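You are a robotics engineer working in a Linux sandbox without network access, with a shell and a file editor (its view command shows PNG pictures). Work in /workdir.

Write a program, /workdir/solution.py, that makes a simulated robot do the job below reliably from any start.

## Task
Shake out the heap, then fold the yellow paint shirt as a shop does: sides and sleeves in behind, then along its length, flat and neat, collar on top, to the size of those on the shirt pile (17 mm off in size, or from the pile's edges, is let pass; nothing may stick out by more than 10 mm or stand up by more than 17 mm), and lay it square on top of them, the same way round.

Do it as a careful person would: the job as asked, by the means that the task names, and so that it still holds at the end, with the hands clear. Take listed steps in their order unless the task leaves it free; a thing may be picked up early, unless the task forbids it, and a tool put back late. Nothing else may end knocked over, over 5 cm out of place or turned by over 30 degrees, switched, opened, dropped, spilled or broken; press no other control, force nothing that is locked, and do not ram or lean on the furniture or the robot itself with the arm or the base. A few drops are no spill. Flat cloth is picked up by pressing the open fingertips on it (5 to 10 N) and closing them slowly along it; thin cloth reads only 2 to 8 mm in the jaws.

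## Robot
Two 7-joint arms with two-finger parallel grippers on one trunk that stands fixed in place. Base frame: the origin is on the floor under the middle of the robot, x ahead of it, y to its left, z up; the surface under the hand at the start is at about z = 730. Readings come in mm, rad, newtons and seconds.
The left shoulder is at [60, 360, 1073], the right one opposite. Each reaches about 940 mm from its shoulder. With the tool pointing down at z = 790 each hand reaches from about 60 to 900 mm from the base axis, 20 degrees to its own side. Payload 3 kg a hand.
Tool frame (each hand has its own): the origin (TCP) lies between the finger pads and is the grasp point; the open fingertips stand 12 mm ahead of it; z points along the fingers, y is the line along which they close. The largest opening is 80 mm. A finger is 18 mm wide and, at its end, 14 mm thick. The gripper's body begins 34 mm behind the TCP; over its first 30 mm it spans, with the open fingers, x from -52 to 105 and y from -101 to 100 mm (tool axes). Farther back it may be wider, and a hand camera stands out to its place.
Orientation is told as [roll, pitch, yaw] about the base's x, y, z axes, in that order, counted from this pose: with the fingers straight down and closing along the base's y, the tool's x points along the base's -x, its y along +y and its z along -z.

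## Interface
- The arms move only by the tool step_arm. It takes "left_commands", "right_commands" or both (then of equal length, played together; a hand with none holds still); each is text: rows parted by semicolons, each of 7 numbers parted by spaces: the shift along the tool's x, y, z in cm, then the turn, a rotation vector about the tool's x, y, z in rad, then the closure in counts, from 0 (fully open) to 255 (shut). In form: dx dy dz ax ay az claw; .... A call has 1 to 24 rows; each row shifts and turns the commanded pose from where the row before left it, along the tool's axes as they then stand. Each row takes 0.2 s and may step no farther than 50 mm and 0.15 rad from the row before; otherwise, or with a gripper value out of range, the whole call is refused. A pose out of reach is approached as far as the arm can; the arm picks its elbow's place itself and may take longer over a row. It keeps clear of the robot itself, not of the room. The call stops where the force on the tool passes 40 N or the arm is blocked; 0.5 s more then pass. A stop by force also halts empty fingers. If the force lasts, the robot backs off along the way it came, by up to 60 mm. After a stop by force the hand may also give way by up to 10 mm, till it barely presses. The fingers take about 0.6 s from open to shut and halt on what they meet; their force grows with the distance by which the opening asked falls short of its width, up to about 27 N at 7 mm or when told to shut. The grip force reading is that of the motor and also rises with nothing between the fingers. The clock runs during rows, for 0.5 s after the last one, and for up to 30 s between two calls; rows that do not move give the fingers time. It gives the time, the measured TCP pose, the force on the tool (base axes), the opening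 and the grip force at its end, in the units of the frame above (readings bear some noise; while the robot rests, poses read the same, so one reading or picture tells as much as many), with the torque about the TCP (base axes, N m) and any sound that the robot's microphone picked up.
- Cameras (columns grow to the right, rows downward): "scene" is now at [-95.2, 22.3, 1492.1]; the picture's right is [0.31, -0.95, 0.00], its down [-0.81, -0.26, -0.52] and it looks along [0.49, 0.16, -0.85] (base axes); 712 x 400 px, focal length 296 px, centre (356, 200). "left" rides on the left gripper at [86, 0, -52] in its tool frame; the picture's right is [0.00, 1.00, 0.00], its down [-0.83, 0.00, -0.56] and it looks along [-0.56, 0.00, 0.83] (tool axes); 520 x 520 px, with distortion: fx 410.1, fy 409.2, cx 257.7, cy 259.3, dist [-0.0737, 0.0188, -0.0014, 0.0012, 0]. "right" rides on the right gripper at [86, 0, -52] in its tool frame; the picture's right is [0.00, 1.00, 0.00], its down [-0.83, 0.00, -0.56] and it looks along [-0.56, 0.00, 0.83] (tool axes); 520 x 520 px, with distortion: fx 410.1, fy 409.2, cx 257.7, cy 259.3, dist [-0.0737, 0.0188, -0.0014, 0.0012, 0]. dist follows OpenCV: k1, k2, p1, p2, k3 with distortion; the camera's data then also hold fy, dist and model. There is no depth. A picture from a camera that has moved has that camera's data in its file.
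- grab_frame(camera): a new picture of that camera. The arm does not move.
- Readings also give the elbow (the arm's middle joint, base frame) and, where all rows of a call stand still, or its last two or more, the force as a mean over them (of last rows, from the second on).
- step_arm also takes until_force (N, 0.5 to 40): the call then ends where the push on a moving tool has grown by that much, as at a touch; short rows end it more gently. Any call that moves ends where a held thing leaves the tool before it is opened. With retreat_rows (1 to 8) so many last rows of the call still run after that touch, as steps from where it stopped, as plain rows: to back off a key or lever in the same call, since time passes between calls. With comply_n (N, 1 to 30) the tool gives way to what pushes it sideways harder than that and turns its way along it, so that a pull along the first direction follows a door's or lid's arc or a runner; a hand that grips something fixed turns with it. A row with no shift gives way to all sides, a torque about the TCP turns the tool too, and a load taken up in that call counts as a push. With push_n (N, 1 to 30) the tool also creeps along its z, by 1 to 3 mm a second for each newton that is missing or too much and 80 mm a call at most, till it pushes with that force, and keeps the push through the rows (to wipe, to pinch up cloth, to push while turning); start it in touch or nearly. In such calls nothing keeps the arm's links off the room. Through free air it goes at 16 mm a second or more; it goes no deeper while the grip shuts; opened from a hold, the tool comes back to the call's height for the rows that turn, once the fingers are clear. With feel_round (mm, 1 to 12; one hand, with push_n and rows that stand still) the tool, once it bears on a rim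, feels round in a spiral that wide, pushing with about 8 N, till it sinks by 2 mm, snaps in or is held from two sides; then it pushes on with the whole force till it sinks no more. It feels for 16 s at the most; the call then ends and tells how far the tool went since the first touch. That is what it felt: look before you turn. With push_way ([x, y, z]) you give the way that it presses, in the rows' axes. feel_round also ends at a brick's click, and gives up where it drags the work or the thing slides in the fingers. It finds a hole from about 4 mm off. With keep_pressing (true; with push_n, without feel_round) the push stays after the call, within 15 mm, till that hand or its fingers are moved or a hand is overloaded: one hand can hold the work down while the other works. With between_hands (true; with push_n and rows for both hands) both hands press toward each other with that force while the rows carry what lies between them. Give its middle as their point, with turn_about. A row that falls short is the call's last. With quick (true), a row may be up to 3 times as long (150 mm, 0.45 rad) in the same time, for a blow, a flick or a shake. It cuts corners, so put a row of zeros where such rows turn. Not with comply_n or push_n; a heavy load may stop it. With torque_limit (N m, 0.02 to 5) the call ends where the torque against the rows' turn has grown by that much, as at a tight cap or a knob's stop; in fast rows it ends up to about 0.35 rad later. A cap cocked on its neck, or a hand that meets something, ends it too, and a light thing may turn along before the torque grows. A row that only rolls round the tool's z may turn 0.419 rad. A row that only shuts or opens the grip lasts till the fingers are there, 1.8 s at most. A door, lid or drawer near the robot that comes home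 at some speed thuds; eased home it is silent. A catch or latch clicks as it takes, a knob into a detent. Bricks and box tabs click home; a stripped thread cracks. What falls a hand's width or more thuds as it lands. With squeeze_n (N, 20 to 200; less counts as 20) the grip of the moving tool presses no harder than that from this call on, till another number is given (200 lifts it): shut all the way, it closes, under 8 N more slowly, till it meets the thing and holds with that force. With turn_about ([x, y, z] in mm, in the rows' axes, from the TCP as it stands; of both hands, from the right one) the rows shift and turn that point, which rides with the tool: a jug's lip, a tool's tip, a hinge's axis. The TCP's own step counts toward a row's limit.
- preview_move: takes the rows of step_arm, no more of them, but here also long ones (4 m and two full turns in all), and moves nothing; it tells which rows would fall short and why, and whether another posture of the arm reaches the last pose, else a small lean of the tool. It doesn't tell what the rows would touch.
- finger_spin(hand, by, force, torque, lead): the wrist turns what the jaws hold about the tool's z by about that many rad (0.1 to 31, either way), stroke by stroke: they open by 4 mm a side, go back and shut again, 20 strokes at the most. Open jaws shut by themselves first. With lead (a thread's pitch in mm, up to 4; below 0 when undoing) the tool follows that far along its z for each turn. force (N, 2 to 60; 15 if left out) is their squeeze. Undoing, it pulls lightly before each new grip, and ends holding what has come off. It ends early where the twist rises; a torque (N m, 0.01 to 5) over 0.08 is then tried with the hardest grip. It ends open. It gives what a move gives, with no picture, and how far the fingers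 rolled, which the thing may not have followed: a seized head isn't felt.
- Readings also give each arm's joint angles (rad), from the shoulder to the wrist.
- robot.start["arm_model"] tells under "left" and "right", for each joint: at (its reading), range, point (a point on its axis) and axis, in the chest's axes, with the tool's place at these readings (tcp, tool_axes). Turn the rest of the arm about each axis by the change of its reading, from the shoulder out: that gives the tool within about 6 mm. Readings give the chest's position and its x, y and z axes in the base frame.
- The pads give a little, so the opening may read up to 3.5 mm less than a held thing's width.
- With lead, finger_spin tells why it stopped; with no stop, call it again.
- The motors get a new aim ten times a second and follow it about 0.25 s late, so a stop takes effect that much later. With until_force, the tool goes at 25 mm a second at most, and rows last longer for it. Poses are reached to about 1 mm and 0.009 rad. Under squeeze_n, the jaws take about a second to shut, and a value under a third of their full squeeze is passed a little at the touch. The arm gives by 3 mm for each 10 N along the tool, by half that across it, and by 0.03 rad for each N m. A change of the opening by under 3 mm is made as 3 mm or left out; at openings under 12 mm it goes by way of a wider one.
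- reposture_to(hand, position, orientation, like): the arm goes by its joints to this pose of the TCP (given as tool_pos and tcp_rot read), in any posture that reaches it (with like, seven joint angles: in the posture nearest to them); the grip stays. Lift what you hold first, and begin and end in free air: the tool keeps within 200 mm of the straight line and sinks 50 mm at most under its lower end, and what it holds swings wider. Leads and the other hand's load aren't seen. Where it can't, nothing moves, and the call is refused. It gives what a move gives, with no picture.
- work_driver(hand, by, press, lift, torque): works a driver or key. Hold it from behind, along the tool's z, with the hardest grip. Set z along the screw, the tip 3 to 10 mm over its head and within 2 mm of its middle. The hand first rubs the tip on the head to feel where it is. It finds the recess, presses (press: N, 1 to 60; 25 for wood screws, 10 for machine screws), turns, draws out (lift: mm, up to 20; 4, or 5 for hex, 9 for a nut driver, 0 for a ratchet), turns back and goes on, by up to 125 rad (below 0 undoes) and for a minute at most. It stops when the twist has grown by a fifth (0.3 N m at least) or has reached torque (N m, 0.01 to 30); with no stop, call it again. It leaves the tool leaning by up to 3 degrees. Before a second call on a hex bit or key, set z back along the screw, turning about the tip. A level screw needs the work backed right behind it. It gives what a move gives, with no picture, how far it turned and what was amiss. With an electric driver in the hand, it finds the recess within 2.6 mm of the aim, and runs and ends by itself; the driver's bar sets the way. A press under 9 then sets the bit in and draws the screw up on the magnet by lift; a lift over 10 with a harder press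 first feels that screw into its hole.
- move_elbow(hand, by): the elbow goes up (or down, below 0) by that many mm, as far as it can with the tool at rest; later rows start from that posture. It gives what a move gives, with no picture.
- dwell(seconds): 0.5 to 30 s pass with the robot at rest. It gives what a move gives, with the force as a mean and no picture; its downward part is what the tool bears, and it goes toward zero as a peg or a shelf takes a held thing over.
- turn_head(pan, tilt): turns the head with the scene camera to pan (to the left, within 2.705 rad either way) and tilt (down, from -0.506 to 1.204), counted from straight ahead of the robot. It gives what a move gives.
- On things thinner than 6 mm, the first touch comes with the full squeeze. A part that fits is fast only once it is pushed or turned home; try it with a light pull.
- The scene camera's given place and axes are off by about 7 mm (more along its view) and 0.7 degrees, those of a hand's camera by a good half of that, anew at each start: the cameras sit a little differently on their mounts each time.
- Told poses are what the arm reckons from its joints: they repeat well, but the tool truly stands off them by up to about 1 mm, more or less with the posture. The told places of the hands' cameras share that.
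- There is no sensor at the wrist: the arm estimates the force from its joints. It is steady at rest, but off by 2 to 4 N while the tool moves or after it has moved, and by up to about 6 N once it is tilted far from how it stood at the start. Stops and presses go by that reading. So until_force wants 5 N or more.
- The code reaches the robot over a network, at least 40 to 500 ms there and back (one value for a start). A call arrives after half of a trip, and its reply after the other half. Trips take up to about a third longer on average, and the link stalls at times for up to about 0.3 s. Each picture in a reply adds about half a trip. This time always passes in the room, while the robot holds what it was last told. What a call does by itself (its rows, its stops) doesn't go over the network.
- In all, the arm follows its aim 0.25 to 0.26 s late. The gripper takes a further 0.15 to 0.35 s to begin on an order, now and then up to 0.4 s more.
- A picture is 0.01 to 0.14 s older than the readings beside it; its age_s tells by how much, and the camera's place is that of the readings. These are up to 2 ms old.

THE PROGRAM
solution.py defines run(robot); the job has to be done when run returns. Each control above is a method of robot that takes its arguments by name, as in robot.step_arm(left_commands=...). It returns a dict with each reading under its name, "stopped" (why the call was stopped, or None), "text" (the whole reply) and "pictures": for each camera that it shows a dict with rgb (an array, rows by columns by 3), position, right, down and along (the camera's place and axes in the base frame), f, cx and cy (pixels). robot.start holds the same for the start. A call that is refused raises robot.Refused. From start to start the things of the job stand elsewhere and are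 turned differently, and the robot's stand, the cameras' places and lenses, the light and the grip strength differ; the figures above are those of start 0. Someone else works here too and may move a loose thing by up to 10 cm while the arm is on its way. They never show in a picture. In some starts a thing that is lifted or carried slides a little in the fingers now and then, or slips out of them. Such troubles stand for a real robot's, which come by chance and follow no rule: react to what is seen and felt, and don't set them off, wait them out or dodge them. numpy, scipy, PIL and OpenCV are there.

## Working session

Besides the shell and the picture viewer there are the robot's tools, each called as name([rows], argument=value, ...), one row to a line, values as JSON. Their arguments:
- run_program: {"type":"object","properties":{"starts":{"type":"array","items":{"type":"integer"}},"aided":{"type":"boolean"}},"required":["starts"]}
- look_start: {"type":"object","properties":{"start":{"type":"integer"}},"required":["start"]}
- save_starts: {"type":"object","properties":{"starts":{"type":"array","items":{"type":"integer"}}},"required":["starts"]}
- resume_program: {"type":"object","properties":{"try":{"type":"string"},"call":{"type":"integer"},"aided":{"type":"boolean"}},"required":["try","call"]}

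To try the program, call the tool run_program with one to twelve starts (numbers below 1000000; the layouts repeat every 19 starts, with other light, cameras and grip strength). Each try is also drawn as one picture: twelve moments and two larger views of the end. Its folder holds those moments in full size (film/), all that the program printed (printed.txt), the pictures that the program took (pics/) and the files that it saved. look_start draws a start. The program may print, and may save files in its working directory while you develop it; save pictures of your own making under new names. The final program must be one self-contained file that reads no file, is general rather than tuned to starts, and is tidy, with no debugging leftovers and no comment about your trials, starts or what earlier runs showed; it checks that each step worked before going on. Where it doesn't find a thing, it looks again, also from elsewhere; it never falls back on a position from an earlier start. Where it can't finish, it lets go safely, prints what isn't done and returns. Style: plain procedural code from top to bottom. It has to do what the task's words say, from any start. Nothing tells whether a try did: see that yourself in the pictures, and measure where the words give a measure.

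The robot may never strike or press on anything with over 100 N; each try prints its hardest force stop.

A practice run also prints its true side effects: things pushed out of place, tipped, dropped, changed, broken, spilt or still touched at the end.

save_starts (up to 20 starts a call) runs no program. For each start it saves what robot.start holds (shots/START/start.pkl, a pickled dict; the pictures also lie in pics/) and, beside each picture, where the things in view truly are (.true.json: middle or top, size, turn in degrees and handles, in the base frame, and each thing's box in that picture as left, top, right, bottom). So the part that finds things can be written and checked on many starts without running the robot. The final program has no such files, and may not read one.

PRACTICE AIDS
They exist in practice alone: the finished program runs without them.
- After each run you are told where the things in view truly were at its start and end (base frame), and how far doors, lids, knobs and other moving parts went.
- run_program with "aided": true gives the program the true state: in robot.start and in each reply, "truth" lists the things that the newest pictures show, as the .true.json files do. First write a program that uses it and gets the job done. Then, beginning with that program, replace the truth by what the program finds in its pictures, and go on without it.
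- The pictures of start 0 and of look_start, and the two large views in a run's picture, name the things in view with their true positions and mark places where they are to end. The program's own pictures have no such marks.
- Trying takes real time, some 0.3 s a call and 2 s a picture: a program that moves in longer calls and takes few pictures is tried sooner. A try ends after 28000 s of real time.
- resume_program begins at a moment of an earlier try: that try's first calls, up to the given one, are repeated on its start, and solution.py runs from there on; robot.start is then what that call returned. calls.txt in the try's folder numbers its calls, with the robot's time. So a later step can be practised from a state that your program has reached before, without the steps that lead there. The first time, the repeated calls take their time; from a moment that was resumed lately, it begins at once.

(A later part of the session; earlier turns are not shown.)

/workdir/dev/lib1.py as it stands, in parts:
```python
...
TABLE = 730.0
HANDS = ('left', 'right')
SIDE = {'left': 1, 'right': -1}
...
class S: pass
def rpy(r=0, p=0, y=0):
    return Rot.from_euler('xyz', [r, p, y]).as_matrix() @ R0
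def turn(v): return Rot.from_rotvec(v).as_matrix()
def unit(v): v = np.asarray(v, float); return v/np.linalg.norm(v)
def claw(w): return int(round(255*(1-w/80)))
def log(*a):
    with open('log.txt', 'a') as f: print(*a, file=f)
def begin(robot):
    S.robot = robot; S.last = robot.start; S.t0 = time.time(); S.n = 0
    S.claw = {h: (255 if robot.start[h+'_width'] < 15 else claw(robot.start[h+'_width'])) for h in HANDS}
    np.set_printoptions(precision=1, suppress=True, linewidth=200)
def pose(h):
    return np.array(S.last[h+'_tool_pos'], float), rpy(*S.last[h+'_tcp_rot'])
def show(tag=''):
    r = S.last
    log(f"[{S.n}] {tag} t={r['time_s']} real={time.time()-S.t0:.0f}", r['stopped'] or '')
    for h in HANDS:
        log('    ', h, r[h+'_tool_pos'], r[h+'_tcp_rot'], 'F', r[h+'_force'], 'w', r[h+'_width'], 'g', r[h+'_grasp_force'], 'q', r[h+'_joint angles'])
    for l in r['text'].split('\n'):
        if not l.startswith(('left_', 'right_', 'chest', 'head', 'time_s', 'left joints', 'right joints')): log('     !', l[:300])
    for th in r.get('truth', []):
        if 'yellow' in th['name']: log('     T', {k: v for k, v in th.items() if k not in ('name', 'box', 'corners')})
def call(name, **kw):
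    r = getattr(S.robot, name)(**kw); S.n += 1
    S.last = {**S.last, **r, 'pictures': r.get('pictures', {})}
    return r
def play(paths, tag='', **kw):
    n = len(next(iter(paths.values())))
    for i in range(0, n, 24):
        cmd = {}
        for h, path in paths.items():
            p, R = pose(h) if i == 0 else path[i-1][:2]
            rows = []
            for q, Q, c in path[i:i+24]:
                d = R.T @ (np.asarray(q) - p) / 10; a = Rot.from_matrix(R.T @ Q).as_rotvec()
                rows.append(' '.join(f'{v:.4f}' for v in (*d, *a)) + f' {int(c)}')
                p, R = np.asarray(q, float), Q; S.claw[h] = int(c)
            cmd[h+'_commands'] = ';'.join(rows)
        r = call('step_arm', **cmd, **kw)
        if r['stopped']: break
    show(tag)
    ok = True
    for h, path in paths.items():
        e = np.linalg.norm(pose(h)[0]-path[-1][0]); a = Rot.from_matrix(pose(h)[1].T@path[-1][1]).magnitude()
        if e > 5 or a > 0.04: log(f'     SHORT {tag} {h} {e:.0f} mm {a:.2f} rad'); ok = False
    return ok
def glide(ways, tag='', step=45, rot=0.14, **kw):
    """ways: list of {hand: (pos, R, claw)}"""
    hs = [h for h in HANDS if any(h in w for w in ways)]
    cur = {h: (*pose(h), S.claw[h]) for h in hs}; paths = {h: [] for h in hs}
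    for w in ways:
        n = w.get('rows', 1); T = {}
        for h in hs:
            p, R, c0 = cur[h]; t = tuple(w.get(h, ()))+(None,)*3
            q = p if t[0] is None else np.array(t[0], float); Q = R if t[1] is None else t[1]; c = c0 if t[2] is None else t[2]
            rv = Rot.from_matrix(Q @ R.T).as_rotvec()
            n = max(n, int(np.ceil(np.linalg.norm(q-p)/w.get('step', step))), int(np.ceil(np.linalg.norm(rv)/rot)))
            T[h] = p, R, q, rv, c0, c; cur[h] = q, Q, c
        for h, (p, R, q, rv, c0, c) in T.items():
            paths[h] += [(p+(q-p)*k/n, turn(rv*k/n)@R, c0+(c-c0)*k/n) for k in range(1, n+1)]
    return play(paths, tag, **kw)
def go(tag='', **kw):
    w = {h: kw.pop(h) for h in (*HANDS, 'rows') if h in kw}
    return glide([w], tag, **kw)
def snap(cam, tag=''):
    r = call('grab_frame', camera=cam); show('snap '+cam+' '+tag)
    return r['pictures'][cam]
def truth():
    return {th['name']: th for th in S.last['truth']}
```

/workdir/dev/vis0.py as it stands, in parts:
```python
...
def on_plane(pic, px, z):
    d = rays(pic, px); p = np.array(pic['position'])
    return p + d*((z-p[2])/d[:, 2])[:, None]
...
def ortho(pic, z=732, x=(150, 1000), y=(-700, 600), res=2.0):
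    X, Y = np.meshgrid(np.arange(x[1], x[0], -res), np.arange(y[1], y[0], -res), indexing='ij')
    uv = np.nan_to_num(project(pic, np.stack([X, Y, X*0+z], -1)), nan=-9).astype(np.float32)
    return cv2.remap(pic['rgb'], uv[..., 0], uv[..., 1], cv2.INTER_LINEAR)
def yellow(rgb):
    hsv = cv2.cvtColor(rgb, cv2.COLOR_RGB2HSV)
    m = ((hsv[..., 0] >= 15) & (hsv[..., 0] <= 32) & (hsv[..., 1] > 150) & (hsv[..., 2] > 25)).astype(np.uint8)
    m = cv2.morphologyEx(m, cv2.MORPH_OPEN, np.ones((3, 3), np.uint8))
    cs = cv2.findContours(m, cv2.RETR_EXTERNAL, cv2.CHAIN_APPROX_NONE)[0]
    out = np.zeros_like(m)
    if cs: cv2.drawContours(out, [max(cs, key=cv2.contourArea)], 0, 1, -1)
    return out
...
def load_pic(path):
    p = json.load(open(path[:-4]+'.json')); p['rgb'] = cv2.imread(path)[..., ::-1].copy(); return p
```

```bash
cd /workdir; sed -n '/^\[2[2-9]\]\|^\[3[0-9]\]/,+3p' runs/004_start4/log.txt | grep -v -E "^ +(left|T) " | cut -c1-110; for s in 1 3 7; do echo "== $s"; grep -E "^\[|SHORT|!" runs/004_start$s/log.txt | sed -e 's/ real=[0-9]*//' | cut -c1-230 | awk '/^\[/{printf "%s; ",$0;next}{print "\n"$0}' | grep -v '^$'; done
```

```text
[22] t t=34.6 real=65 
     right [618.6, -149.8, 760.6] [0.003, 0.007, 1.58] F [-1.0, 1.1, 2.1] w 80.0 g 0.2 q [0.14, 0.681, 0.208, 
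[23] t t=35.7 real=66 
     right [620.0, -150.1, 743.3] [0.0, -0.002, 1.571] F [0.8, 1.3, 1.2] w 80.0 g 0.1 q [0.143, 0.723, 0.199, 
[24] t t=36.5 real=67 
     right [620.6, -149.9, 742.3] [0.0, -0.002, 1.571] F [-1.8, 0.4, 9.5] w 80.0 g 0.1 q [0.143, 0.726, 0.199,
[25] t t=37.3 real=68 
     right [621.3, -149.8, 742.3] [0.0, 0.0, 1.569] F [-0.3, -0.3, 15.7] w 79.8 g 0.2 q [0.145, 0.728, 0.197, 
[26] zero t=38.5 real=71 
     right [621.4, -149.7, 742.3] [0.0, 0.0, 1.569] F [-2.8, 0.5, 15.1] w 79.8 g 0.0 q [0.145, 0.728, 0.197, 1
[27] zero t=39.5 real=72 
     right [621.4, -149.7, 742.3] [0.0, 0.0, 1.569] F [-2.7, 0.5, 15.0] w 79.8 g 0.0 q [0.145, 0.728, 0.197, 1
[28] up20 t=40.5 real=74 
     right [619.5, -149.6, 756.2] [0.002, -0.002, 1.571] F [-0.3, 1.7, 2.7] w 80.0 g 0.1 q [0.134, 0.693, 0.20
[29] c t=42.3 real=76 
     right [619.9, -149.5, 756.7] [0.0, -0.002, 1.571] F [0.1, 0.8, 2.9] w 0.0 g 32.9 q [0.134, 0.691, 0.211, 
[30] o t=43.5 real=78 
     right [619.9, -149.5, 756.7] [0.0, -0.002, 1.571] F [0.1, 0.7, 3.1] w 40.0 g 0.0 q [0.134, 0.691, 0.211, 
[31] creep close t=45.2 real=81 
     right [619.9, -149.5, 756.7] [0.0, -0.002, 1.571] F [0.1, 0.6, 3.1] w 0.0 g 33.3 q [0.134, 0.691, 0.211, 
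[32] creep open t=46.4 real=83 
     right [619.8, -149.4, 763.4] [0.0, -0.002, 1.571] F [-0.6, -0.3, 2.3] w 40.0 g 0.1 q [0.131, 0.675, 0.215
[33] squeeze close t=47.8 real=84 
     right [619.8, -149.4, 763.3] [0.0, -0.002, 1.571] F [-0.6, -0.4, 2.3] w 0.0 g 33.2 q [0.131, 0.677, 0.215
== 1
[2] up t=4.3 ; [3] hang t=7.5 ; [4] look t=8.8 ; [5] snap scene  t=8.8 ; 
     ! taken
[6] snap right  t=8.8 ; 
     ! taken
[7] look2 t=11.7 ; 
     ! right hand out of reach, approached as far as the arm can: row 5 (row 5: joint 4, 7 at its end (1 is at the shoulder); short by 7.0 mm and 0.035 rad)
     SHORT look2 right 6 mm 0.03 rad
[8] take t=13.3 ; [9] swap t=16.2 ; [10] shake z t=17.8 ; [11] shake x t=20.0 ; [12] far t=23.4 ; 
     ! left hand out of reach, approached as far as the arm can: row 6 (row 6: the arm is stretched; short by 8.0 mm and 0.017 rad)
     ! right hand out of reach, approached as far as the arm can: row 6 (row 6: the arm is stretched; short by 9.0 mm and 0.017 rad)
     SHORT far left 7 mm 0.02 rad
     SHORT far right 9 mm 0.02 rad
[13] near t=28.8 ; [14] near t=30.9 ; [15] far t=34.7 ; [16] mid t=37.9 ; [17] hang t=41.7 ; [18] look t=42.9 ; [19] snap scene  t=42.9 ; 
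     ! taken
[20] snap left  t=42.9 ; 
     ! taken
[21] look2 t=45.9 stopped in row 1 (left hand): the arm was blocked (forearm on something outside); the commanded pose is now the measured one; 
     ! the left forearm leant on something, up to 54 N
     ! stops so far: 1
     ! stopped in row 1 (left hand): the arm was blocked (forearm on something outside); the commanded pose is now the measured one
     SHORT look2 left 139 mm 0.71 rad
[22] take t=47.5 ; 
     ! the left forearm leant on something, up to 13 N
     ! stops so far: 1
[23] swap t=50.9 ; 
     ! stops so far: 1
[24] shake z t=53.1 ; 
     ! stops so far: 1
[25] shake x t=54.6 ; 
     ! stops so far: 1
[26] far t=57.5 ; 
     ! left hand out of reach, approached as far as the arm can: row 6 (row 6: the arm is stretched; short by 10.0 mm and 0.017 rad)
     ! right hand out of reach, approached as far as the arm can: row 6 (row 6: the arm is stretched; short by 10.0 mm and 0.017 rad)
     ! stops so far: 1
     SHORT far left 8 mm 0.02 rad
     SHORT far right 9 mm 0.02 rad
[27] near t=61.5 stopped in row 10 (left hand): the arm was blocked (forearm on something outside); the commanded pose is now the measured one; 
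     ! the left forearm leant on something, up to 48 N
     ! stops so far: 2
     ! stopped in row 10 (left hand): the arm was blocked (forearm on something outside); the commanded pose is now the measured one
     SHORT near left 142 mm 0.00 rad
     SHORT near right 141 mm 0.01 rad
[28] near t=63.3 stopped in row 2 (left hand): the arm was blocked (forearm on something outside); the commanded pose is now the measured one; 
     ! the left forearm leant on something, up to 93 N
     ! hardest press of base, trunk or arm so far: 58 N
     ! stops so far: 3
     ! stopped in row 2 (left hand): the arm was blocked (forearm on something outside); the commanded pose is now the measured one
     SHORT near left 219 mm 0.56 rad
     SHORT near right 217 mm 0.55 rad
[29] far t=66.5 ; 
     ! hardest press of base, trunk or arm so far: 58 N
     ! stops so far: 3
[30] mid t=70.0 ; 
     ! hardest press of base, trunk or arm so far: 58 N
     ! stops so far: 3
== 3
[2] up t=4.3 ; [3] mid t=6.1 ; [4] rot 1 260 480 t=8.5 ; 
     ! left hand out of reach, approached as far as the arm can: row 8 (row 8: the arm is stretched; short by 24.0 mm and 0.105 rad)
     SHORT rot 1 260 480 left 155 mm 0.64 rad
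     SHORT rot 1 260 480 right 26 mm 0.53 rad
[5] lay 1 260 480 t=11.5 ; [6] snap scene  t=11.5 ; 
     ! taken
[7] push 1 260 480 t=13.8 ; [8] unrot t=18.0 ; [9] mid t=19.0 ; [10] rot 1 260 600 t=21.1 ; 
     ! left hand out of reach, approached as far as the arm can: row 6 (row 6: the arm is stretched; short by 11.0 mm and 0.035 rad)
     SHORT rot 1 260 600 left 222 mm 0.85 rad
     SHORT rot 1 260 600 right 15 mm 0.81 rad
[11] lay 1 260 600 t=24.0 ; [12] snap scene  t=24.0 ; 
     ! taken
[13] push 1 260 600 t=26.4 ; 
     ! left hand out of reach, approached as far as the arm can: row 7 (row 7: the arm is stretched; short by 31.0 mm and 0.052 rad)
     SHORT push 1 260 600 left 75 mm 0.13 rad
     SHORT push 1 260 600 right 44 mm 0.08 rad
[14] unrot t=30.9 ; [15] mid t=32.1 ; [16] rot 1 450 500 t=34.7 ; 
     ! left hand out of reach, approached as far as the arm can: row 7 (row 7: the arm is stretched; short by 35.0 mm and 0.105 rad)
     SHORT rot 1 450 500 left 258 mm 0.77 rad
     SHORT rot 1 450 500 right 72 mm 0.67 rad
[17] lay 1 450 500 t=38.0 ; [18] snap scene  t=38.0 ; 
     ! taken
[19] push 1 450 500 t=40.6 ; 
     ! left hand out of reach, approached as far as the arm can: row 7 (row 7: the arm is stretched; short by 20.0 mm and 0.035 rad)
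     SHORT push 1 450 500 left 64 mm 0.11 rad
     SHORT push 1 450 500 right 43 mm 0.08 rad
[20] unrot t=44.9 ; [21] mid t=46.1 ; [22] rot -1 260 480 t=48.9 ; 
     ! right hand out of reach, approached as far as the arm can: row 8 (row 8: the arm is stretched; short by 23.0 mm and 0.087 rad)
     SHORT rot -1 260 480 left 26 mm 0.54 rad
     SHORT rot -1 260 480 right 154 mm 0.63 rad
[23] lay -1 260 480 t=51.9 ; 
     ! left hand out of reach, approached as far as the arm can: row 9 (row 9: the arm would meet the other arm; short by 19.0 mm and 0.017 rad)
     SHORT lay -1 260 480 left 105 mm 0.12 rad
     SHORT lay -1 260 480 right 68 mm 0.11 rad
[24] snap scene  t=51.9 ; 
     ! taken
[25] push -1 260 480 t=53.1 ; 
     ! left hand out of reach, approached as far as the arm can: row 1 (row 1: the arm would meet the other arm; short by 13.0 mm and 0.035 rad)
     SHORT push -1 260 480 left 259 mm 0.56 rad
     SHORT push -1 260 480 right 278 mm 0.53 rad
[26] unrot t=56.9 ; [27] mid t=57.8 ; [28] rot -1 260 600 t=60.0 ; 
     ! right hand out of reach, approached as far as the arm can: row 6 (row 6: the arm is stretched; short by 11.0 mm and 0.035 rad)
     SHORT rot -1 260 600 left 14 mm 0.81 rad
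     SHORT rot -1 260 600 right 221 mm 0.85 rad
[29] lay -1 260 600 t=62.3 ; 
     ! left hand out of reach, approached as far as the arm can: row 8 (row 8: the arm would meet the other arm; short by 23.0 mm and 0.035 rad)
     SHORT lay -1 260 600 left 150 mm 0.25 rad
     SHORT lay -1 260 600 right 100 mm 0.23 rad
[30] snap scene  t=62.3 ; 
     ! taken
[31] push -1 260 600 t=65.0 ; 
     ! right hand out of reach, approached as far as the arm can: row 7 (row 7: the arm is stretched; short by 26.0 mm and 0.052 rad)
     SHORT push -1 260 600 left 32 mm 0.08 rad
     SHORT push -1 260 600 right 66 mm 0.13 rad
[32] unrot t=69.4 ; [33] mid t=70.6 ; [34] rot -1 450 500 t=73.3 ; 
     ! right hand out of reach, approached as far as the arm can: row 7 (row 7: the arm is stretched; short by 36.0 mm and 0.105 rad)
     SHORT rot -1 450 500 left 71 mm 0.67 rad
     SHORT rot -1 450 500 right 260 mm 0.79 rad
[35] lay -1 450 500 t=76.7 ; [36] snap scene  t=76.7 ; 
     ! taken
[37] push -1 450 500 t=79.1 ; 
     ! right hand out of reach, approached as far as the arm can: row 7 (row 7: the arm is stretched; short by 16.0 mm and 0.035 rad)
     SHORT push -1 450 500 left 44 mm 0.08 rad
     SHORT push -1 450 500 right 59 mm 0.10 rad
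[38] unrot t=83.5 ; 
== 7
[2] up t=4.3 ; [3] up t=6.1 ; [4] close a=0 d=400 t=7.1 ; [5] close a=0 d=300 t=8.1 ; [6] shift a=0 t=9.8 ; [7] shift- a=0 t=13.7 ; [8] close a=0 d=200 t=15.3 ; [9] close a=0 d=150 t=16.2 ; [10] close a=0 d=130 t=17.0 ; [11] up t=18.7 ; [12] close a=0.5 d=400 t=19.9 ; [13] close a=0.5 d=300 t=20.9 ; [14] shift a=0.5 t=22.5 ; [15] shift- a=0.5 t=25.0 ; [16] close a=0.5 d=200 t=27.0 ; [17] close a=0.5 d=150 t=27.8 ; [18] close a=0.5 d=130 t=28.6 ; [19] up t=30.0 ; [20] close a=0.9 d=400 t=31.2 ; [21] close a=0.9 d=300 t=32.2 ; [22] shift a=0.9 t=33.9 ; [23] shift- a=0.9 t=36.4 ; [24] close a=0.9 d=200 t=38.1 ; [25] close a=0.9 d=150 t=39.1 ; [26] close a=0.9 d=130 t=39.9 ; [27] up t=42.9 ; [28] close a=1.25 d=400 t=44.7 ; [29] close a=1.25 d=300 t=45.8 ; [30] shift a=1.25 t=48.6 ; [31] shift- a=1.25 t=51.4 ; [32] close a=1.25 d=200 t=53.8 ; [33] close a=1.25 d=150 t=55.4 ; [34] close a=1.25 d=130 t=56.2 ; [35] up t=57.7 ; [36] close a=1.57 d=400 t=58.9 ; [37] close a=1.57 d=300 t=59.9 ; [38] shift a=1.57 t=62.5 ; [39] shift- a=1.57 t=65.8 ; [40] close a=1.57 d=200 t=68.4 ; [41] close a=1.57 d=150 t=69.4 ; [42] close a=1.57 d=130 t=70.2 ; [43] up t=72.2 ; [44] up t=74.1 ; [45] pile t=76.2 ; [46] pile t=79.1 ; [47] pile t=80.8 ; [48] pile t=82.9 ; 
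```

```bash
cd /workdir/dev; grep -E "^left_elbow|^right_elbow" ../runs/004_start1/printed.txt | head -3; cat > cal0.py <<'E'
from scipy.optimize import least_squares
from scipy.spatial import cKDTree
def remount(pic, d):
    A = np.column_stack([pic['right'], pic['down'], pic['along']])
    B = A @ turn(np.asarray(d[3:6])/500)
    return {**pic, 'position': pic['position']+A@d[:3], 'right': B[:, 0], 'down': B[:, 1], 'along': B[:, 2]}
def spots(pic):
    rgb = pic['rgb']
    back = cv2.medianBlur(rgb, 31).astype(np.float32)+4
    dark = (1-(cv2.GaussianBlur(rgb.astype(np.float32), (0, 0), 1.0)+4)/back).max(2)
    grey = back.mean(2)
    bare = (grey > 0.55*np.percentile(grey, 70)) & (np.ptp(back, axis=2) < 0.3*grey)
    bare = cv2.erode(bare.astype(np.uint8), np.ones((25, 25), np.uint8), borderValue=0)
    n, lab, st, c = cv2.connectedComponentsWithStats((dark > 0.13).astype(np.uint8))
    out = []
    for i in range(1, n):
        x, y, w, h, a = st[i]
        if 4 <= a <= 300 and max(w, h) < 2.5*min(w, h) and bare[int(c[i, 1]), int(c[i, 0])]:
            wt = np.where(lab[y:y+h, x:x+w] == i, dark[y:y+h, x:x+w]-0.1, 0)
            out.append([x+wt.sum(0)@np.arange(w)/wt.sum(), y+wt.sum(1)@np.arange(h)/wt.sum()])
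    return np.array(out).reshape(-1, 2)
def calibrate(shots, zsig=1.0):
    px = [spots(p) for _, p in shots]
    def points(x):
        return [on_plane(remount(p, x[:6] if h == 'left' else x[6:12]), u, TABLE+x[12]) [:, :2] if len(u) else np.zeros((0, 2)) for (h, p), u in zip(shots, px)]
    x = np.zeros(13)
    for gate in (18, 8, 3):
        P = points(x); pairs = []
        for i in range(len(P)):
            for j in range(i):
                if len(P[i]) and len(P[j]):
                    d = np.linalg.norm(P[i][:, None]-P[j], axis=2)
                    a = np.arange(len(d)); b = d.argmin(1)
                    k = (d[a, b] < gate) & (d.argmin(0)[b] == a)
                    pairs.append((i, j, a[k], b[k]))
        def res(x):
            P = points(x)
            return np.concatenate([(P[i][a]-P[j][b]).ravel() for i, j, a, b in pairs]+[x[:12]/4, [x[12]/zsig]])
        f = least_squares(res, x, loss='soft_l1', f_scale=gate/6); x = f.x
        print(gate, len(f.fun)//2, np.median(abs(f.fun)).round(2), x.round(1))
    return x
E
cat lib1.py vis0.py cal0.py > t.py; cat >> t.py <<'E'
import glob
np.set_printoptions(precision=1, suppress=True, linewidth=200)
fs = sorted(glob.glob('/workdir/runs/004_start4/pics/*t.png'))
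shots = [('left' if 'left' in f else 'right', load_pic(f)) for f in fs]
print([f[-13:] for f in fs], [len(spots(p)) for _, p in shots])
calibrate(shots); calibrate(shots, 20)
calibrate([shots[i] for i in (3,4,5,7,8,9)])
calibrate([shots[i] for i in (2,3,5,6,7,9)])
x = calibrate(shots)
ims = [ortho(remount(p, x[:6] if h == 'left' else x[6:12]), 730, (200, 1000), (-500, 500), 2.5) for h, p in shots[2:]]
sc = load_pic(sorted(glob.glob('/workdir/runs/004_start4/pics/*scene.png'))[-1])
o = ortho(sc, 730, (0, 1100), (-800, 800), 2)
for X in range(0, 1100, 100): cv2.line(o, (0, (1100-X)//2), (10, (1100-X)//2), (255, 0, 0))
for Y in range(-800, 800, 100): cv2.line(o, ((800-Y)//2, 0), ((800-Y)//2, 10), (255, 0, 0))
cv2.imwrite('/tmp/m.png', o[..., ::-1])
E
python3 t.py
```

```text
['/000_left.png', '000_right.png', '/005_left.png', '/007_left.png', '/009_left.png', '/012_left.png', '016_right.png', '018_right.png', '020_right.png', '023_right.png'] [13, 19, 17, 15, 15, 12, 22, 16, 18, 18]
18 383 0.36 [-1.3 -3.6  2.3 -0.4  4.7  0.3 -5.1  1.7 -4.3 -0.9  4.   0.1  0. ]
8 386 0.35 [-1.3 -3.6  2.3 -0.4  4.6  0.3 -5.1  1.7 -4.3 -0.9  4.   0.2  0. ]
3 384 0.35 [-1.3 -3.5  2.3 -0.3  4.6  0.4 -5.1  1.7 -4.3 -0.8  4.   0.3  0.1]
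18 383 0.36 [-1.3 -3.6  2.3 -0.4  4.7  0.3 -5.1  1.7 -4.3 -0.9  4.   0.1  0. ]
8 386 0.35 [-1.3 -3.6  2.3 -0.4  4.6  0.3 -5.1  1.7 -4.3 -0.9  4.   0.2  0. ]
3 384 0.35 [-1.3 -3.5  2.3 -0.3  4.6  0.4 -5.1  1.7 -4.3 -0.8  4.   0.3  0.1]
18 125 0.23 [-0.9 -3.1  1.8  0.4  4.1 -0.  -4.4  1.9 -5.3 -0.4  2.8 -0.5 -0.5]
8 127 0.23 [-0.8 -3.3  1.7  0.1  4.  -0.3 -4.5  2.3 -5.4 -0.   2.9 -0.6 -0.4]
3 127 0.22 [-0.9 -3.2  1.6  0.2  4.1 -0.2 -4.6  2.4 -5.5  0.1  3.  -0.6 -0.4]
18 134 0.42 [-1.4 -3.3  1.4 -0.2  5.  -0.5 -5.3  2.2 -5.2 -0.2  4.4 -0.6  0.4]
8 136 0.41 [-1.4 -3.2  1.3 -0.1  5.  -0.5 -5.3  2.3 -5.3 -0.1  4.4 -0.5  0.4]
3 135 0.4 [-1.5 -3.   1.1  0.2  5.1 -0.3 -5.4  2.5 -5.5  0.1  4.4 -0.3  0.6]
18 383 0.36 [-1.3 -3.6  2.3 -0.4  4.7  0.3 -5.1  1.7 -4.3 -0.9  4.   0.1  0. ]
8 386 0.35 [-1.3 -3.6  2.3 -0.4  4.6  0.3 -5.1  1.7 -4.3 -0.9  4.   0.2  0. ]
3 384 0.35 [-1.3 -3.5  2.3 -0.3  4.6  0.4 -5.1  1.7 -4.3 -0.8  4.   0.3  0.1]
```

View /tmp/m.png

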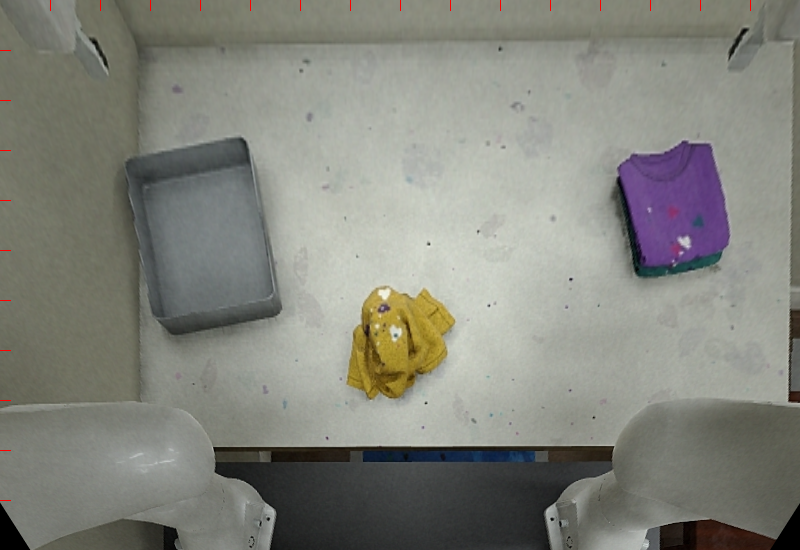

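```bash
cd /workdir/dev; python3 - <<'E'
s=open('lib1.py').read()
s=s.replace("""    np.set_printoptions""","""    S.cmd = {h: pose(h) for h in HANDS}
    np.set_printoptions""")
s=s.replace("p, R = pose(h) if i == 0 else path[i-1][:2]","p, R = S.cmd[h]")
s=s.replace("""            cmd[h+'_commands'] = ';'.join(rows)
        r = call('step_arm', **cmd, **kw)
        if r['stopped']: break
""","""            cmd[h+'_commands'] = ';'.join(rows); S.cmd[h] = p, R
        r = call('step_arm', **cmd, **kw)
        cut = bool(r['stopped']) or 'out of reach' in r['text']
        for h in HANDS:
            (p, R), (q, Q) = S.cmd[h], pose(h)
            rv = Rot.from_matrix(Q @ R.T).as_rotvec()
            k = 1.0 if cut or np.linalg.norm(q-p) > 15 else 0.3 if q[2] > 820 and np.linalg.norm(r[h+'_force']) < 6 else 0.0
            S.cmd[h] = p+k*(q-p), turn(k*rv) @ R
        if cut: break
""")
s=s.replace("cur = {h: (*pose(h), S.claw[h]) for h in hs}","cur = {h: (*S.cmd[h], S.claw[h]) for h in hs}")
s=s.replace("if not l.startswith(('left_',","if not l.startswith(('taken', 'stops so', 'left_',")
s=s.replace("if e > 5 or","if e > 7 or")
s=s.replace("'q', r[h+'_joint angles'])","'q', r[h+'_joint angles'], 'e', r[h+'_elbow'])")
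open('lib2.py','w').write(s)
c=open('cal0.py').read().replace("        print(gate, len(f.fun)//2, np.median(abs(f.fun)).round(2), x.round(1))\n","    log('CAL', len(f.fun)//2, np.median(abs(f.fun)).round(2), x.round(2).tolist())\n")
open('cal1.py','w').write(c)
E
python3 - <<'E'
import pickle
d={}
for i in range(19):
    s=pickle.load(open(f'/workdir/shots/{i}/start.pkl','rb')); d[round(s['left_tool_pos'][0]+s['right_tool_pos'][0]*1000)]=i
open('/workdir/dev/ids.py','w').write(f"IDS = {d}\ndef start_id(robot): return IDS.get(round(robot.start['left_tool_pos'][0]+robot.start['right_tool_pos'][0]*1000), 0)\n")
E
cat > e4.py <<'E'
def out(h, a=0.0, lean=0.0, roll=0.0):
    return turn([0, 0, a]) @ rpy(0, 0, -SIDE[h]*np.pi/2) @ turn([0, -lean, 0]) @ turn([roll*SIDE[h], 0, 0])
def pair(c, d, a=0.0, lean=0.0, roll=0.0):
    return {h: (np.array(c, float)+turn([0, 0, a])@[0, SIDE[h]*d/2, 0], out(h, a, lean, roll)) for h in HANDS}
def facing(h, cam):
    """tool down, camera towards cam"""
    a = np.arctan2(cam[1], cam[0])-SIDE[h]*np.pi/2
    return out(h, a)
GX, GY = np.meshgrid(np.arange(950, 150, -1.0), np.arange(400, -450, -1.0), indexing='ij')
def look(X, Y):
    go('lookpose', **{h: (*v, 0) for h, v in pair([X, Y, 1150], 400, 0, -0.25).items()})
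    pics = {h: remount(snap(h), S.mount[h]) for h in HANDS}
    os_ = [ortho(pics[h], 733, (150, 950), (-450, 400), 1.0) for h in HANDS]
    S.k = getattr(S, 'k', 0)+1
    cv2.imwrite(f'look{S.k}.png', np.hstack(os_)[..., ::-1])
    pickle.dump((pics, S.last.get('truth')), open(f'look{S.k}.pkl', 'wb'))
    m = yellow(os_[0]) & yellow(os_[1])
    return np.column_stack([GX[m > 0], GY[m > 0]])
def pinch2(T, w):
    glide([{h: ([*p, 900], R, claw(w)) for h, (p, R) in T.items()}, {h: ([*p, 765], R) for h, (p, R) in T.items()},
           {'step': 12, **{h: ([*p, 742.5], R) for h, (p, R) in T.items()}}], 'down')
    go('close', **{h: (None, None, 255) for h in T})
    for h in T: snap(h)
def relay(X, Y, x0, way, shake, hang, sweep):
    P = {h: pose(h)[0] for h in HANDS}; d = np.linalg.norm(P['left']-P['right'])
    glide([{h: (P[h]+[0, 0, 80],) for h in HANDS}, pair([X, Y, 730+hang+70], d-10)], 'lift')
    go('stretch', **pair([X, Y, 730+hang+70], 560), until_force=6, step=10)
    d = np.linalg.norm(pose('left')[0]-pose('right')[0]); log('SPAN', d)
    d -= 12
    go('ease', **pair([X, Y, 730+hang+70], d))
    c = dict(S.cmd)
    seq = {0: [(0, 90), (0, 0), (0, 90), (0, 0)], 1: [(60, 0), (-30, 0), (60, 0), (0, 0)], 2: [(50, 80), (0, 0), (50, 80), (0, 0)]}[shake]
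    play({h: [(c[h][0]+[dx, 0, dz], c[h][1], 255) for dx, dz in seq] for h in HANDS}, 'shake', quick=True)
    snap('scene')
    xa, xb = (x0+hang+130, x0+70) if way < 0 else (x0+50, x0+hang+130)
    go('prelay', **pair([xa, Y, 730+hang+30], d, 0, 0, 0.6 if way < 0 else 0))
    glide([pair([xb-way*90, Y, 800], d, 0, 0, -way*0.3), {'step': 30, **pair([xb, Y, 754], d, 0, 0, -way*0.15)}], 'lay')
    go('open', **{h: (None, None, claw(40)) for h in HANDS})
    glide([pair([xb+way*sweep, Y, 752], d, 0, 0, 0), pair([xb+way*sweep, Y, 850], d)], 'off')
def run(robot):
    begin(robot); sid = start_id(robot); v = [0, 1, 2, 3, 4, 5, 6, 8, 9, 10, 15, 16].index(sid); log('START', sid, v)
    shots = [(h, robot.start['pictures'][h]) for h in HANDS]
    call('turn_head', pan=0.0, tilt=0.85)
    for z, d, a, lean in ((1050, 420, -1.4, 0.0), (920, 400, 0, -0.1), (1000, 330, 1.0, -0.2)):
        go('cal', **{h: ([620, SIDE[h]*d/2-50, z], out(h, -SIDE[h]*a, lean)) for h in HANDS})
        shots += [(h, snap(h)) for h in HANDS]
    x = calibrate(shots); S.mount = {'left': x[:6], 'right': x[6:12]}
    t = truth()['yellow paint shirt']; x0 = round((t['centre'][0]-180)/50)*50+10; Y = t['centre'][1]-100 if t['centre'][1] > 50 else -60
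    Y = max(Y, -60); X = x0+290
    for rnd in range(3):
        M = look(X, Y); t = truth()['yellow paint shirt']; C = np.array(t['own_corners'])[:, :2]
        K = C[:2] if rnd == 1 else C[2:]
        K = K[np.argsort(-K[:, 1])]; T = {}
        for h, k in zip(HANDS, K):
            near = M[np.linalg.norm(M-k, axis=1) < 45].mean(0); b = unit(k-near)
            along = unit(k-K.mean(0)); n = np.array([-along[1], along[0]]); n *= np.sign(n@(k-M.mean(0)))
            if rnd == 0:
                if v % 2 == 0: T[h] = k-26*b, facing(h, b)
                else:
                    c = np.array([-b[1], b[0]]); c *= np.sign(c[1]*SIDE[h]); T[h] = k-22*b, facing(h, c)
            else:
                if rnd == 2:
                    top = unit(k-np.array(t['neck'][:2])); along = top; n = np.array([-top[1], top[0]]); n *= np.sign(n@(k-M.mean(0)))
                T[h] = k-18*along-(12, 18)[v % 2]*n, facing(h, along)
        pinch2(T, 50 if rnd == 0 else (40, 50)[v % 2])
        way = (1, -1)[(v//2+rnd) % 2]
        relay(X, Y, x0, way, v//4, 390 if rnd == 1 else 360, (0, 35)[(v//4+v) % 2])
    look(X, Y)
E
cat lib2.py vis0.py cal1.py ids.py e4.py > ../solution.py; python3 -m py_compile ../solution.py
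```

```text
(no output)
```

run_program(starts=[0,1,2,3,4,5,6,8,9,10,15,16], aided=true)

```text
start 0: the program ran to its end; ended at 102 s after 61 calls; force stops 0; side effects: none; picture: runs/005_start0/film.png
truly, at the start (base frame, mm): yellow paint shirt middle [385.0, 59.0, 762.0], its own corners (two of the hem, then the upper outer ends) [[464.0, 63.0, 731.0], [392.0, 54.0, 731.0], [336.0, 157.0, 731.0], [440.0, -18.0, 731.0]], the middle of its top edge [301.0, 81.0, 735.0], 20% lying open; laundry tray middle [623.0, 414.0, 755.0], turned -12.0 degrees; folded purple paint shirt middle [666.0, -536.0, 761.0], turned -82.0 degrees
truly, at the end (base frame, mm): yellow paint shirt middle [435.0, -150.0, 754.0], its own corners (two of the hem, then the upper outer ends) [[428.0, -360.0, 738.0], [392.0, -73.0, 731.0], [451.0, 39.0, 739.0], [451.0, -223.0, 741.0]], the middle of its top edge [449.0, -151.0, 737.0], 25% lying open

start 1: the program crashed; ended at 85 s after 45 calls; force stops 1, the hardest at 40 N; side effects: none; picture: runs/005_start1/film.png
truly, at the start (base frame, mm): yellow paint shirt middle [441.0, 77.0, 762.0], its own corners (two of the hem, then the upper outer ends) [[362.0, 73.0, 731.0], [434.0, 82.0, 731.0], [490.0, -21.0, 731.0], [386.0, 154.0, 731.0]], the middle of its top edge [525.0, 55.0, 735.0], 20% lying open; laundry tray middle [647.0, 418.0, 755.0], turned -15.0 degrees
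truly, at the end (base frame, mm): yellow paint shirt middle [441.0, 77.0, 762.0], its own corners (two of the hem, then the upper outer ends) [[362.0, 73.0, 731.0], [434.0, 82.0, 731.0], [490.0, -21.0, 731.0], [386.0, 154.0, 731.0]], the middle of its top edge [525.0, 55.0, 735.0], 20% lying open; folded purple paint shirt middle [656.0, -439.0, 761.0], turned -59.0 degrees; folded teal paint shirt middle [658.0, -450.0, 740.0], turned -61.0 degrees; laundry tray middle [647.0, 418.0, 755.0], turned -15.0 degrees
solution.py:15: RuntimeWarning: invalid value encountered in divide
  def unit(v): v = np.asarray(v, float); return v/np.linalg.norm(v)
solution.py:218: RuntimeWarning: Mean of empty slice.
  near = M[np.linalg.norm(M-k, axis=1) < 45].mean(0); b = unit(k-near)
  ret = um.true_divide(
solution.py:219: RuntimeWarning: Mean of empty slice.
  along = unit(k-K.mean(0)); n = np.array([-along[1], along[0]]); n *= np.sign(n@(k-M.mean(0)))
solution.py:226: RuntimeWarning: Mean of empty slice.
  top = unit(k-np.array(t['neck'][:2])); along = top; n = np.array([-top[1], top[0]]); n *= np.sign(n@(k-M.mean(0)))
Traceback (most recent call last):
  File "solution.py", line 228, in run
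    pinch2(T, 50 if rnd == 0 else (40, 50)[v % 2])
    ~~~~~~^^^^^^^^^^^^^^^^^^^^^^^^^^^^^^^^^^^^^^^^
  File "solution.py", line 183, in pinch2
    glide([{h: ([*p, 900], R, claw(w)) for h, (p, R) in T.items()}, {h: ([*p, 765], R) for h, (p, R) in T.items()},
    ~~~~~^^^^^^^^^^^^^^^^^^^^^^^^^^^^^^^^^^^^^^^^^^^^^^^^^^^^^^^^^^^^^^^^^^^^^^^^^^^^^^^^^^^^^^^^^^^^^^^^^^^^^^^^^^
  File "solution.py", line 75, in glide
    n = max(n, int(np.ceil(np.linalg.norm(q-p)/w.get('step', step))), int(np.ceil(np.linalg.norm(rv)/rot)))
               ~~~^^^^^^^^^^^^^^^^^^^^^^^^^^^^^^^^^^^^^^^^^^^^^^^^^^
ValueError: cannot convert float NaN to integer

start 2: the program ran to its end; ended at 116 s after 61 calls; force stops 0; side effects: none; picture: runs/005_start2/film.png
truly, at the start (base frame, mm): yellow paint shirt middle [391.0, 27.0, 762.0], its own corners (two of the hem, then the upper outer ends) [[312.0, 23.0, 731.0], [384.0, 32.0, 731.0], [440.0, -71.0, 731.0], [336.0, 104.0, 731.0]], the middle of its top edge [475.0, 5.0, 735.0], 20% lying open; laundry tray middle [654.0, 416.0, 755.0], turned 1.0 degrees
truly, at the end (base frame, mm): yellow paint shirt middle [362.0, -52.0, 738.0], its own corners (two of the hem, then the upper outer ends) [[563.0, 99.0, 735.0], [546.0, -223.0, 738.0], [285.0, -231.0, 735.0], [280.0, 118.0, 743.0]], the middle of its top edge [353.0, -43.0, 732.0], 68% lying open
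solution.py:218: RuntimeWarning: Mean of empty slice.
  near = M[np.linalg.norm(M-k, axis=1) < 45].mean(0); b = unit(k-near)
  ret = um.true_divide(

start 3: the program ran to its end; ended at 110 s after 61 calls; force stops 1, the hardest at 40 N; side effects: none; picture: runs/005_start3/film.png
truly, at the start (base frame, mm): yellow paint shirt middle [485.0, 9.0, 762.0], its own corners (two of the hem, then the upper outer ends) [[564.0, 13.0, 731.0], [492.0, 4.0, 731.0], [436.0, 107.0, 731.0], [540.0, -68.0, 731.0]], the middle of its top edge [401.0, 31.0, 735.0], 20% lying open; laundry tray middle [727.0, 397.0, 755.0], turned 5.0 degrees; folded purple paint shirt middle [726.0, -529.0, 761.0], turned -56.0 degrees; folded teal paint shirt middle [728.0, -540.0, 740.0], turned -59.0 degrees
truly, at the end (base frame, mm): yellow paint shirt middle [401.0, -64.0, 745.0], its own corners (two of the hem, then the upper outer ends) [[542.0, -33.0, 735.0], [488.0, 33.0, 732.0], [357.0, 92.0, 737.0], [419.0, -198.0, 731.0]], the middle of its top edge [470.0, -85.0, 731.0], 34% lying open
solution.py:15: RuntimeWarning: invalid value encountered in divide
  def unit(v): v = np.asarray(v, float); return v/np.linalg.norm(v)

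start 4: the program ran to its end; ended at 100 s after 61 calls; force stops 0; side effects: none; picture: runs/005_start4/film.png
truly, at the start (base frame, mm): yellow paint shirt middle [391.0, 27.0, 762.0], its own corners (two of the hem, then the upper outer ends) [[312.0, 23.0, 731.0], [384.0, 32.0, 731.0], [440.0, -71.0, 731.0], [336.0, 104.0, 731.0]], the middle of its top edge [475.0, 5.0, 735.0], 20% lying open; laundry tray middle [590.0, 397.0, 755.0], turned 10.0 degrees; folded purple paint shirt middle [647.0, -500.0, 761.0], turned -77.0 degrees; folded teal paint shirt middle [650.0, -502.0, 740.0], turned -79.0 degrees
truly, at the end (base frame, mm): yellow paint shirt middle [657.0, -57.0, 742.0], its own corners (two of the hem, then the upper outer ends) [[527.0, 85.0, 733.0], [537.0, -208.0, 731.0], [731.0, -215.0, 739.0], [733.0, 103.0, 743.0]], the middle of its top edge [647.0, -62.0, 732.0], 48% lying open

start 5: the program ran to its end; ended at 103 s after 61 calls; force stops 1, the hardest at 40 N; side effects: none; picture: runs/005_start5/film.png
truly, at the start (base frame, mm): yellow paint shirt middle [391.0, 127.0, 762.0], its own corners (two of the hem, then the upper outer ends) [[312.0, 123.0, 731.0], [384.0, 132.0, 731.0], [440.0, 29.0, 731.0], [336.0, 204.0, 731.0]], the middle of its top edge [475.0, 105.0, 735.0], 20% lying open; laundry tray middle [637.0, 504.0, 755.0], turned 1.0 degrees
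truly, at the end (base frame, mm): yellow paint shirt middle [377.0, 128.0, 757.0], its own corners (two of the hem, then the upper outer ends) [[314.0, 124.0, 731.0], [383.0, 130.0, 732.0], [440.0, 29.0, 731.0], [336.0, 204.0, 731.0]], the middle of its top edge [475.0, 105.0, 735.0], 21% lying open
solution.py:15: RuntimeWarning: invalid value encountered in divide
  def unit(v): v = np.asarray(v, float); return v/np.linalg.norm(v)

start 6: the program ran to its end; ended at 105 s after 61 calls; force stops 0; side effects: none; picture: runs/005_start6/film.png
truly, at the start (base frame, mm): yellow paint shirt middle [441.0, 27.0, 762.0], its own corners (two of the hem, then the upper outer ends) [[362.0, 23.0, 731.0], [434.0, 32.0, 731.0], [490.0, -71.0, 731.0], [386.0, 104.0, 731.0]], the middle of its top edge [525.0, 5.0, 735.0], 20% lying open; laundry tray middle [669.0, 366.0, 755.0], turned 13.0 degrees
truly, at the end (base frame, mm): yellow paint shirt middle [407.0, -65.0, 737.0], its own corners (two of the hem, then the upper outer ends) [[626.0, 77.0, 736.0], [598.0, -244.0, 733.0], [312.0, -245.0, 741.0], [310.0, 120.0, 742.0]], the middle of its top edge [380.0, -52.0, 732.0], 73% lying open

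start 8: the program ran to its end; ended at 107 s after 61 calls; force stops 1, the hardest at 40 N; side effects: none; picture: runs/005_start8/film.png
truly, at the start (base frame, mm): yellow paint shirt middle [491.0, 77.0, 762.0], its own corners (two of the hem, then the upper outer ends) [[412.0, 73.0, 731.0], [484.0, 82.0, 731.0], [540.0, -21.0, 731.0], [436.0, 154.0, 731.0]], the middle of its top edge [575.0, 55.0, 735.0], 20% lying open; folded purple paint shirt middle [820.0, -499.0, 761.0], turned -79.0 degrees; folded teal paint shirt middle [822.0, -501.0, 740.0], turned -81.0 degrees
truly, at the end (base frame, mm): yellow paint shirt middle [413.0, -24.0, 747.0], its own corners (two of the hem, then the upper outer ends) [[484.0, -63.0, 732.0], [485.0, -121.0, 737.0], [387.0, -183.0, 747.0], [418.0, 147.0, 731.0]], the middle of its top edge [513.0, -13.0, 738.0], 35% lying open
solution.py:15: RuntimeWarning: invalid value encountered in divide
  def unit(v): v = np.asarray(v, float); return v/np.linalg.norm(v)

start 9: the program ran to its end; ended at 115 s after 61 calls; force stops 0; side effects: none; picture: runs/005_start9/film.png
truly, at the start (base frame, mm): yellow paint shirt middle [391.0, 27.0, 762.0], its own corners (two of the hem, then the upper outer ends) [[312.0, 23.0, 731.0], [384.0, 32.0, 731.0], [440.0, -71.0, 731.0], [336.0, 104.0, 731.0]], the middle of its top edge [475.0, 5.0, 735.0], 20% lying open; laundry tray middle [611.0, 386.0, 755.0], turned 3.0 degrees; folded purple paint shirt middle [592.0, -507.0, 761.0], turned -57.0 degrees; folded teal paint shirt middle [595.0, -518.0, 740.0], turned -60.0 degrees
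truly, at the end (base frame, mm): yellow paint shirt middle [636.0, -44.0, 742.0], its own corners (two of the hem, then the upper outer ends) [[527.0, 126.0, 732.0], [502.0, -186.0, 731.0], [707.0, -230.0, 731.0], [694.0, 104.0, 731.0]], the middle of its top edge [632.0, -68.0, 733.0], 49% lying open
solution.py:218: RuntimeWarning: Mean of empty slice.
  near = M[np.linalg.norm(M-k, axis=1) < 45].mean(0); b = unit(k-near)
  ret = um.true_divide(

start 10: the program ran to its end; ended at 110 s after 61 calls; force stops 1, the hardest at 40 N; side effects: none; picture: runs/005_start10/film.png
truly, at the start (base frame, mm): yellow paint shirt middle [391.0, 77.0, 762.0], its own corners (two of the hem, then the upper outer ends) [[312.0, 73.0, 731.0], [384.0, 82.0, 731.0], [440.0, -21.0, 731.0], [336.0, 154.0, 731.0]], the middle of its top edge [475.0, 55.0, 735.0], 20% lying open; laundry tray middle [643.0, 429.0, 755.0], turned 9.0 degrees
truly, at the end (base frame, mm): yellow paint shirt middle [391.0, 77.0, 762.0], its own corners (two of the hem, then the upper outer ends) [[312.0, 73.0, 731.0], [384.0, 82.0, 731.0], [440.0, -21.0, 731.0], [336.0, 154.0, 731.0]], the middle of its top edge [475.0, 55.0, 735.0], 20% lying open; laundry tray middle [643.0, 429.0, 755.0], turned 9.0 degrees; folded purple paint shirt middle [607.0, -491.0, 761.0], turned -105.0 degrees; folded teal paint shirt middle [603.0, -499.0, 740.0], turned -108.0 degrees
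solution.py:15: RuntimeWarning: invalid value encountered in divide
  def unit(v): v = np.asarray(v, float); return v/np.linalg.norm(v)
solution.py:218: RuntimeWarning: Mean of empty slice.
  near = M[np.linalg.norm(M-k, axis=1) < 45].mean(0); b = unit(k-near)
  ret = um.true_divide(

start 15: the program ran to its end; ended at 122 s after 61 calls; force stops 0; side effects: none; picture: runs/005_start15/film.png
truly, at the start (base frame, mm): yellow paint shirt middle [541.0, 27.0, 762.0], its own corners (two of the hem, then the upper outer ends) [[462.0, 22.0, 731.0], [534.0, 31.0, 731.0], [590.0, -71.0, 731.0], [486.0, 104.0, 731.0]], the middle of its top edge [625.0, 5.0, 735.0], 20% lying open
truly, at the end (base frame, mm): yellow paint shirt middle [504.0, -48.0, 739.0], its own corners (two of the hem, then the upper outer ends) [[661.0, 126.0, 732.0], [684.0, -184.0, 734.0], [438.0, -226.0, 731.0], [423.0, 103.0, 741.0]], the middle of its top edge [482.0, -68.0, 732.0], 62% lying open

start 16: the program ran to its end; ended at 138 s after 61 calls; force stops 1, the hardest at 40 N; side effects: none; picture: runs/005_start16/film.png
truly, at the start (base frame, mm): yellow paint shirt middle [485.0, 9.0, 762.0], its own corners (two of the hem, then the upper outer ends) [[564.0, 13.0, 731.0], [492.0, 4.0, 731.0], [436.0, 107.0, 731.0], [540.0, -68.0, 731.0]], the middle of its top edge [401.0, 31.0, 735.0], 20% lying open; laundry tray middle [687.0, 400.0, 755.0], turned -8.0 degrees
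truly, at the end (base frame, mm): yellow paint shirt middle [397.0, -60.0, 745.0], its own corners (two of the hem, then the upper outer ends) [[543.0, -38.0, 742.0], [487.0, 16.0, 732.0], [360.0, 95.0, 737.0], [400.0, -201.0, 733.0]], the middle of its top edge [444.0, -77.0, 732.0], 33% lying open
solution.py:15: RuntimeWarning: invalid value encountered in divide
  def unit(v): v = np.asarray(v, float); return v/np.linalg.norm(v)
```

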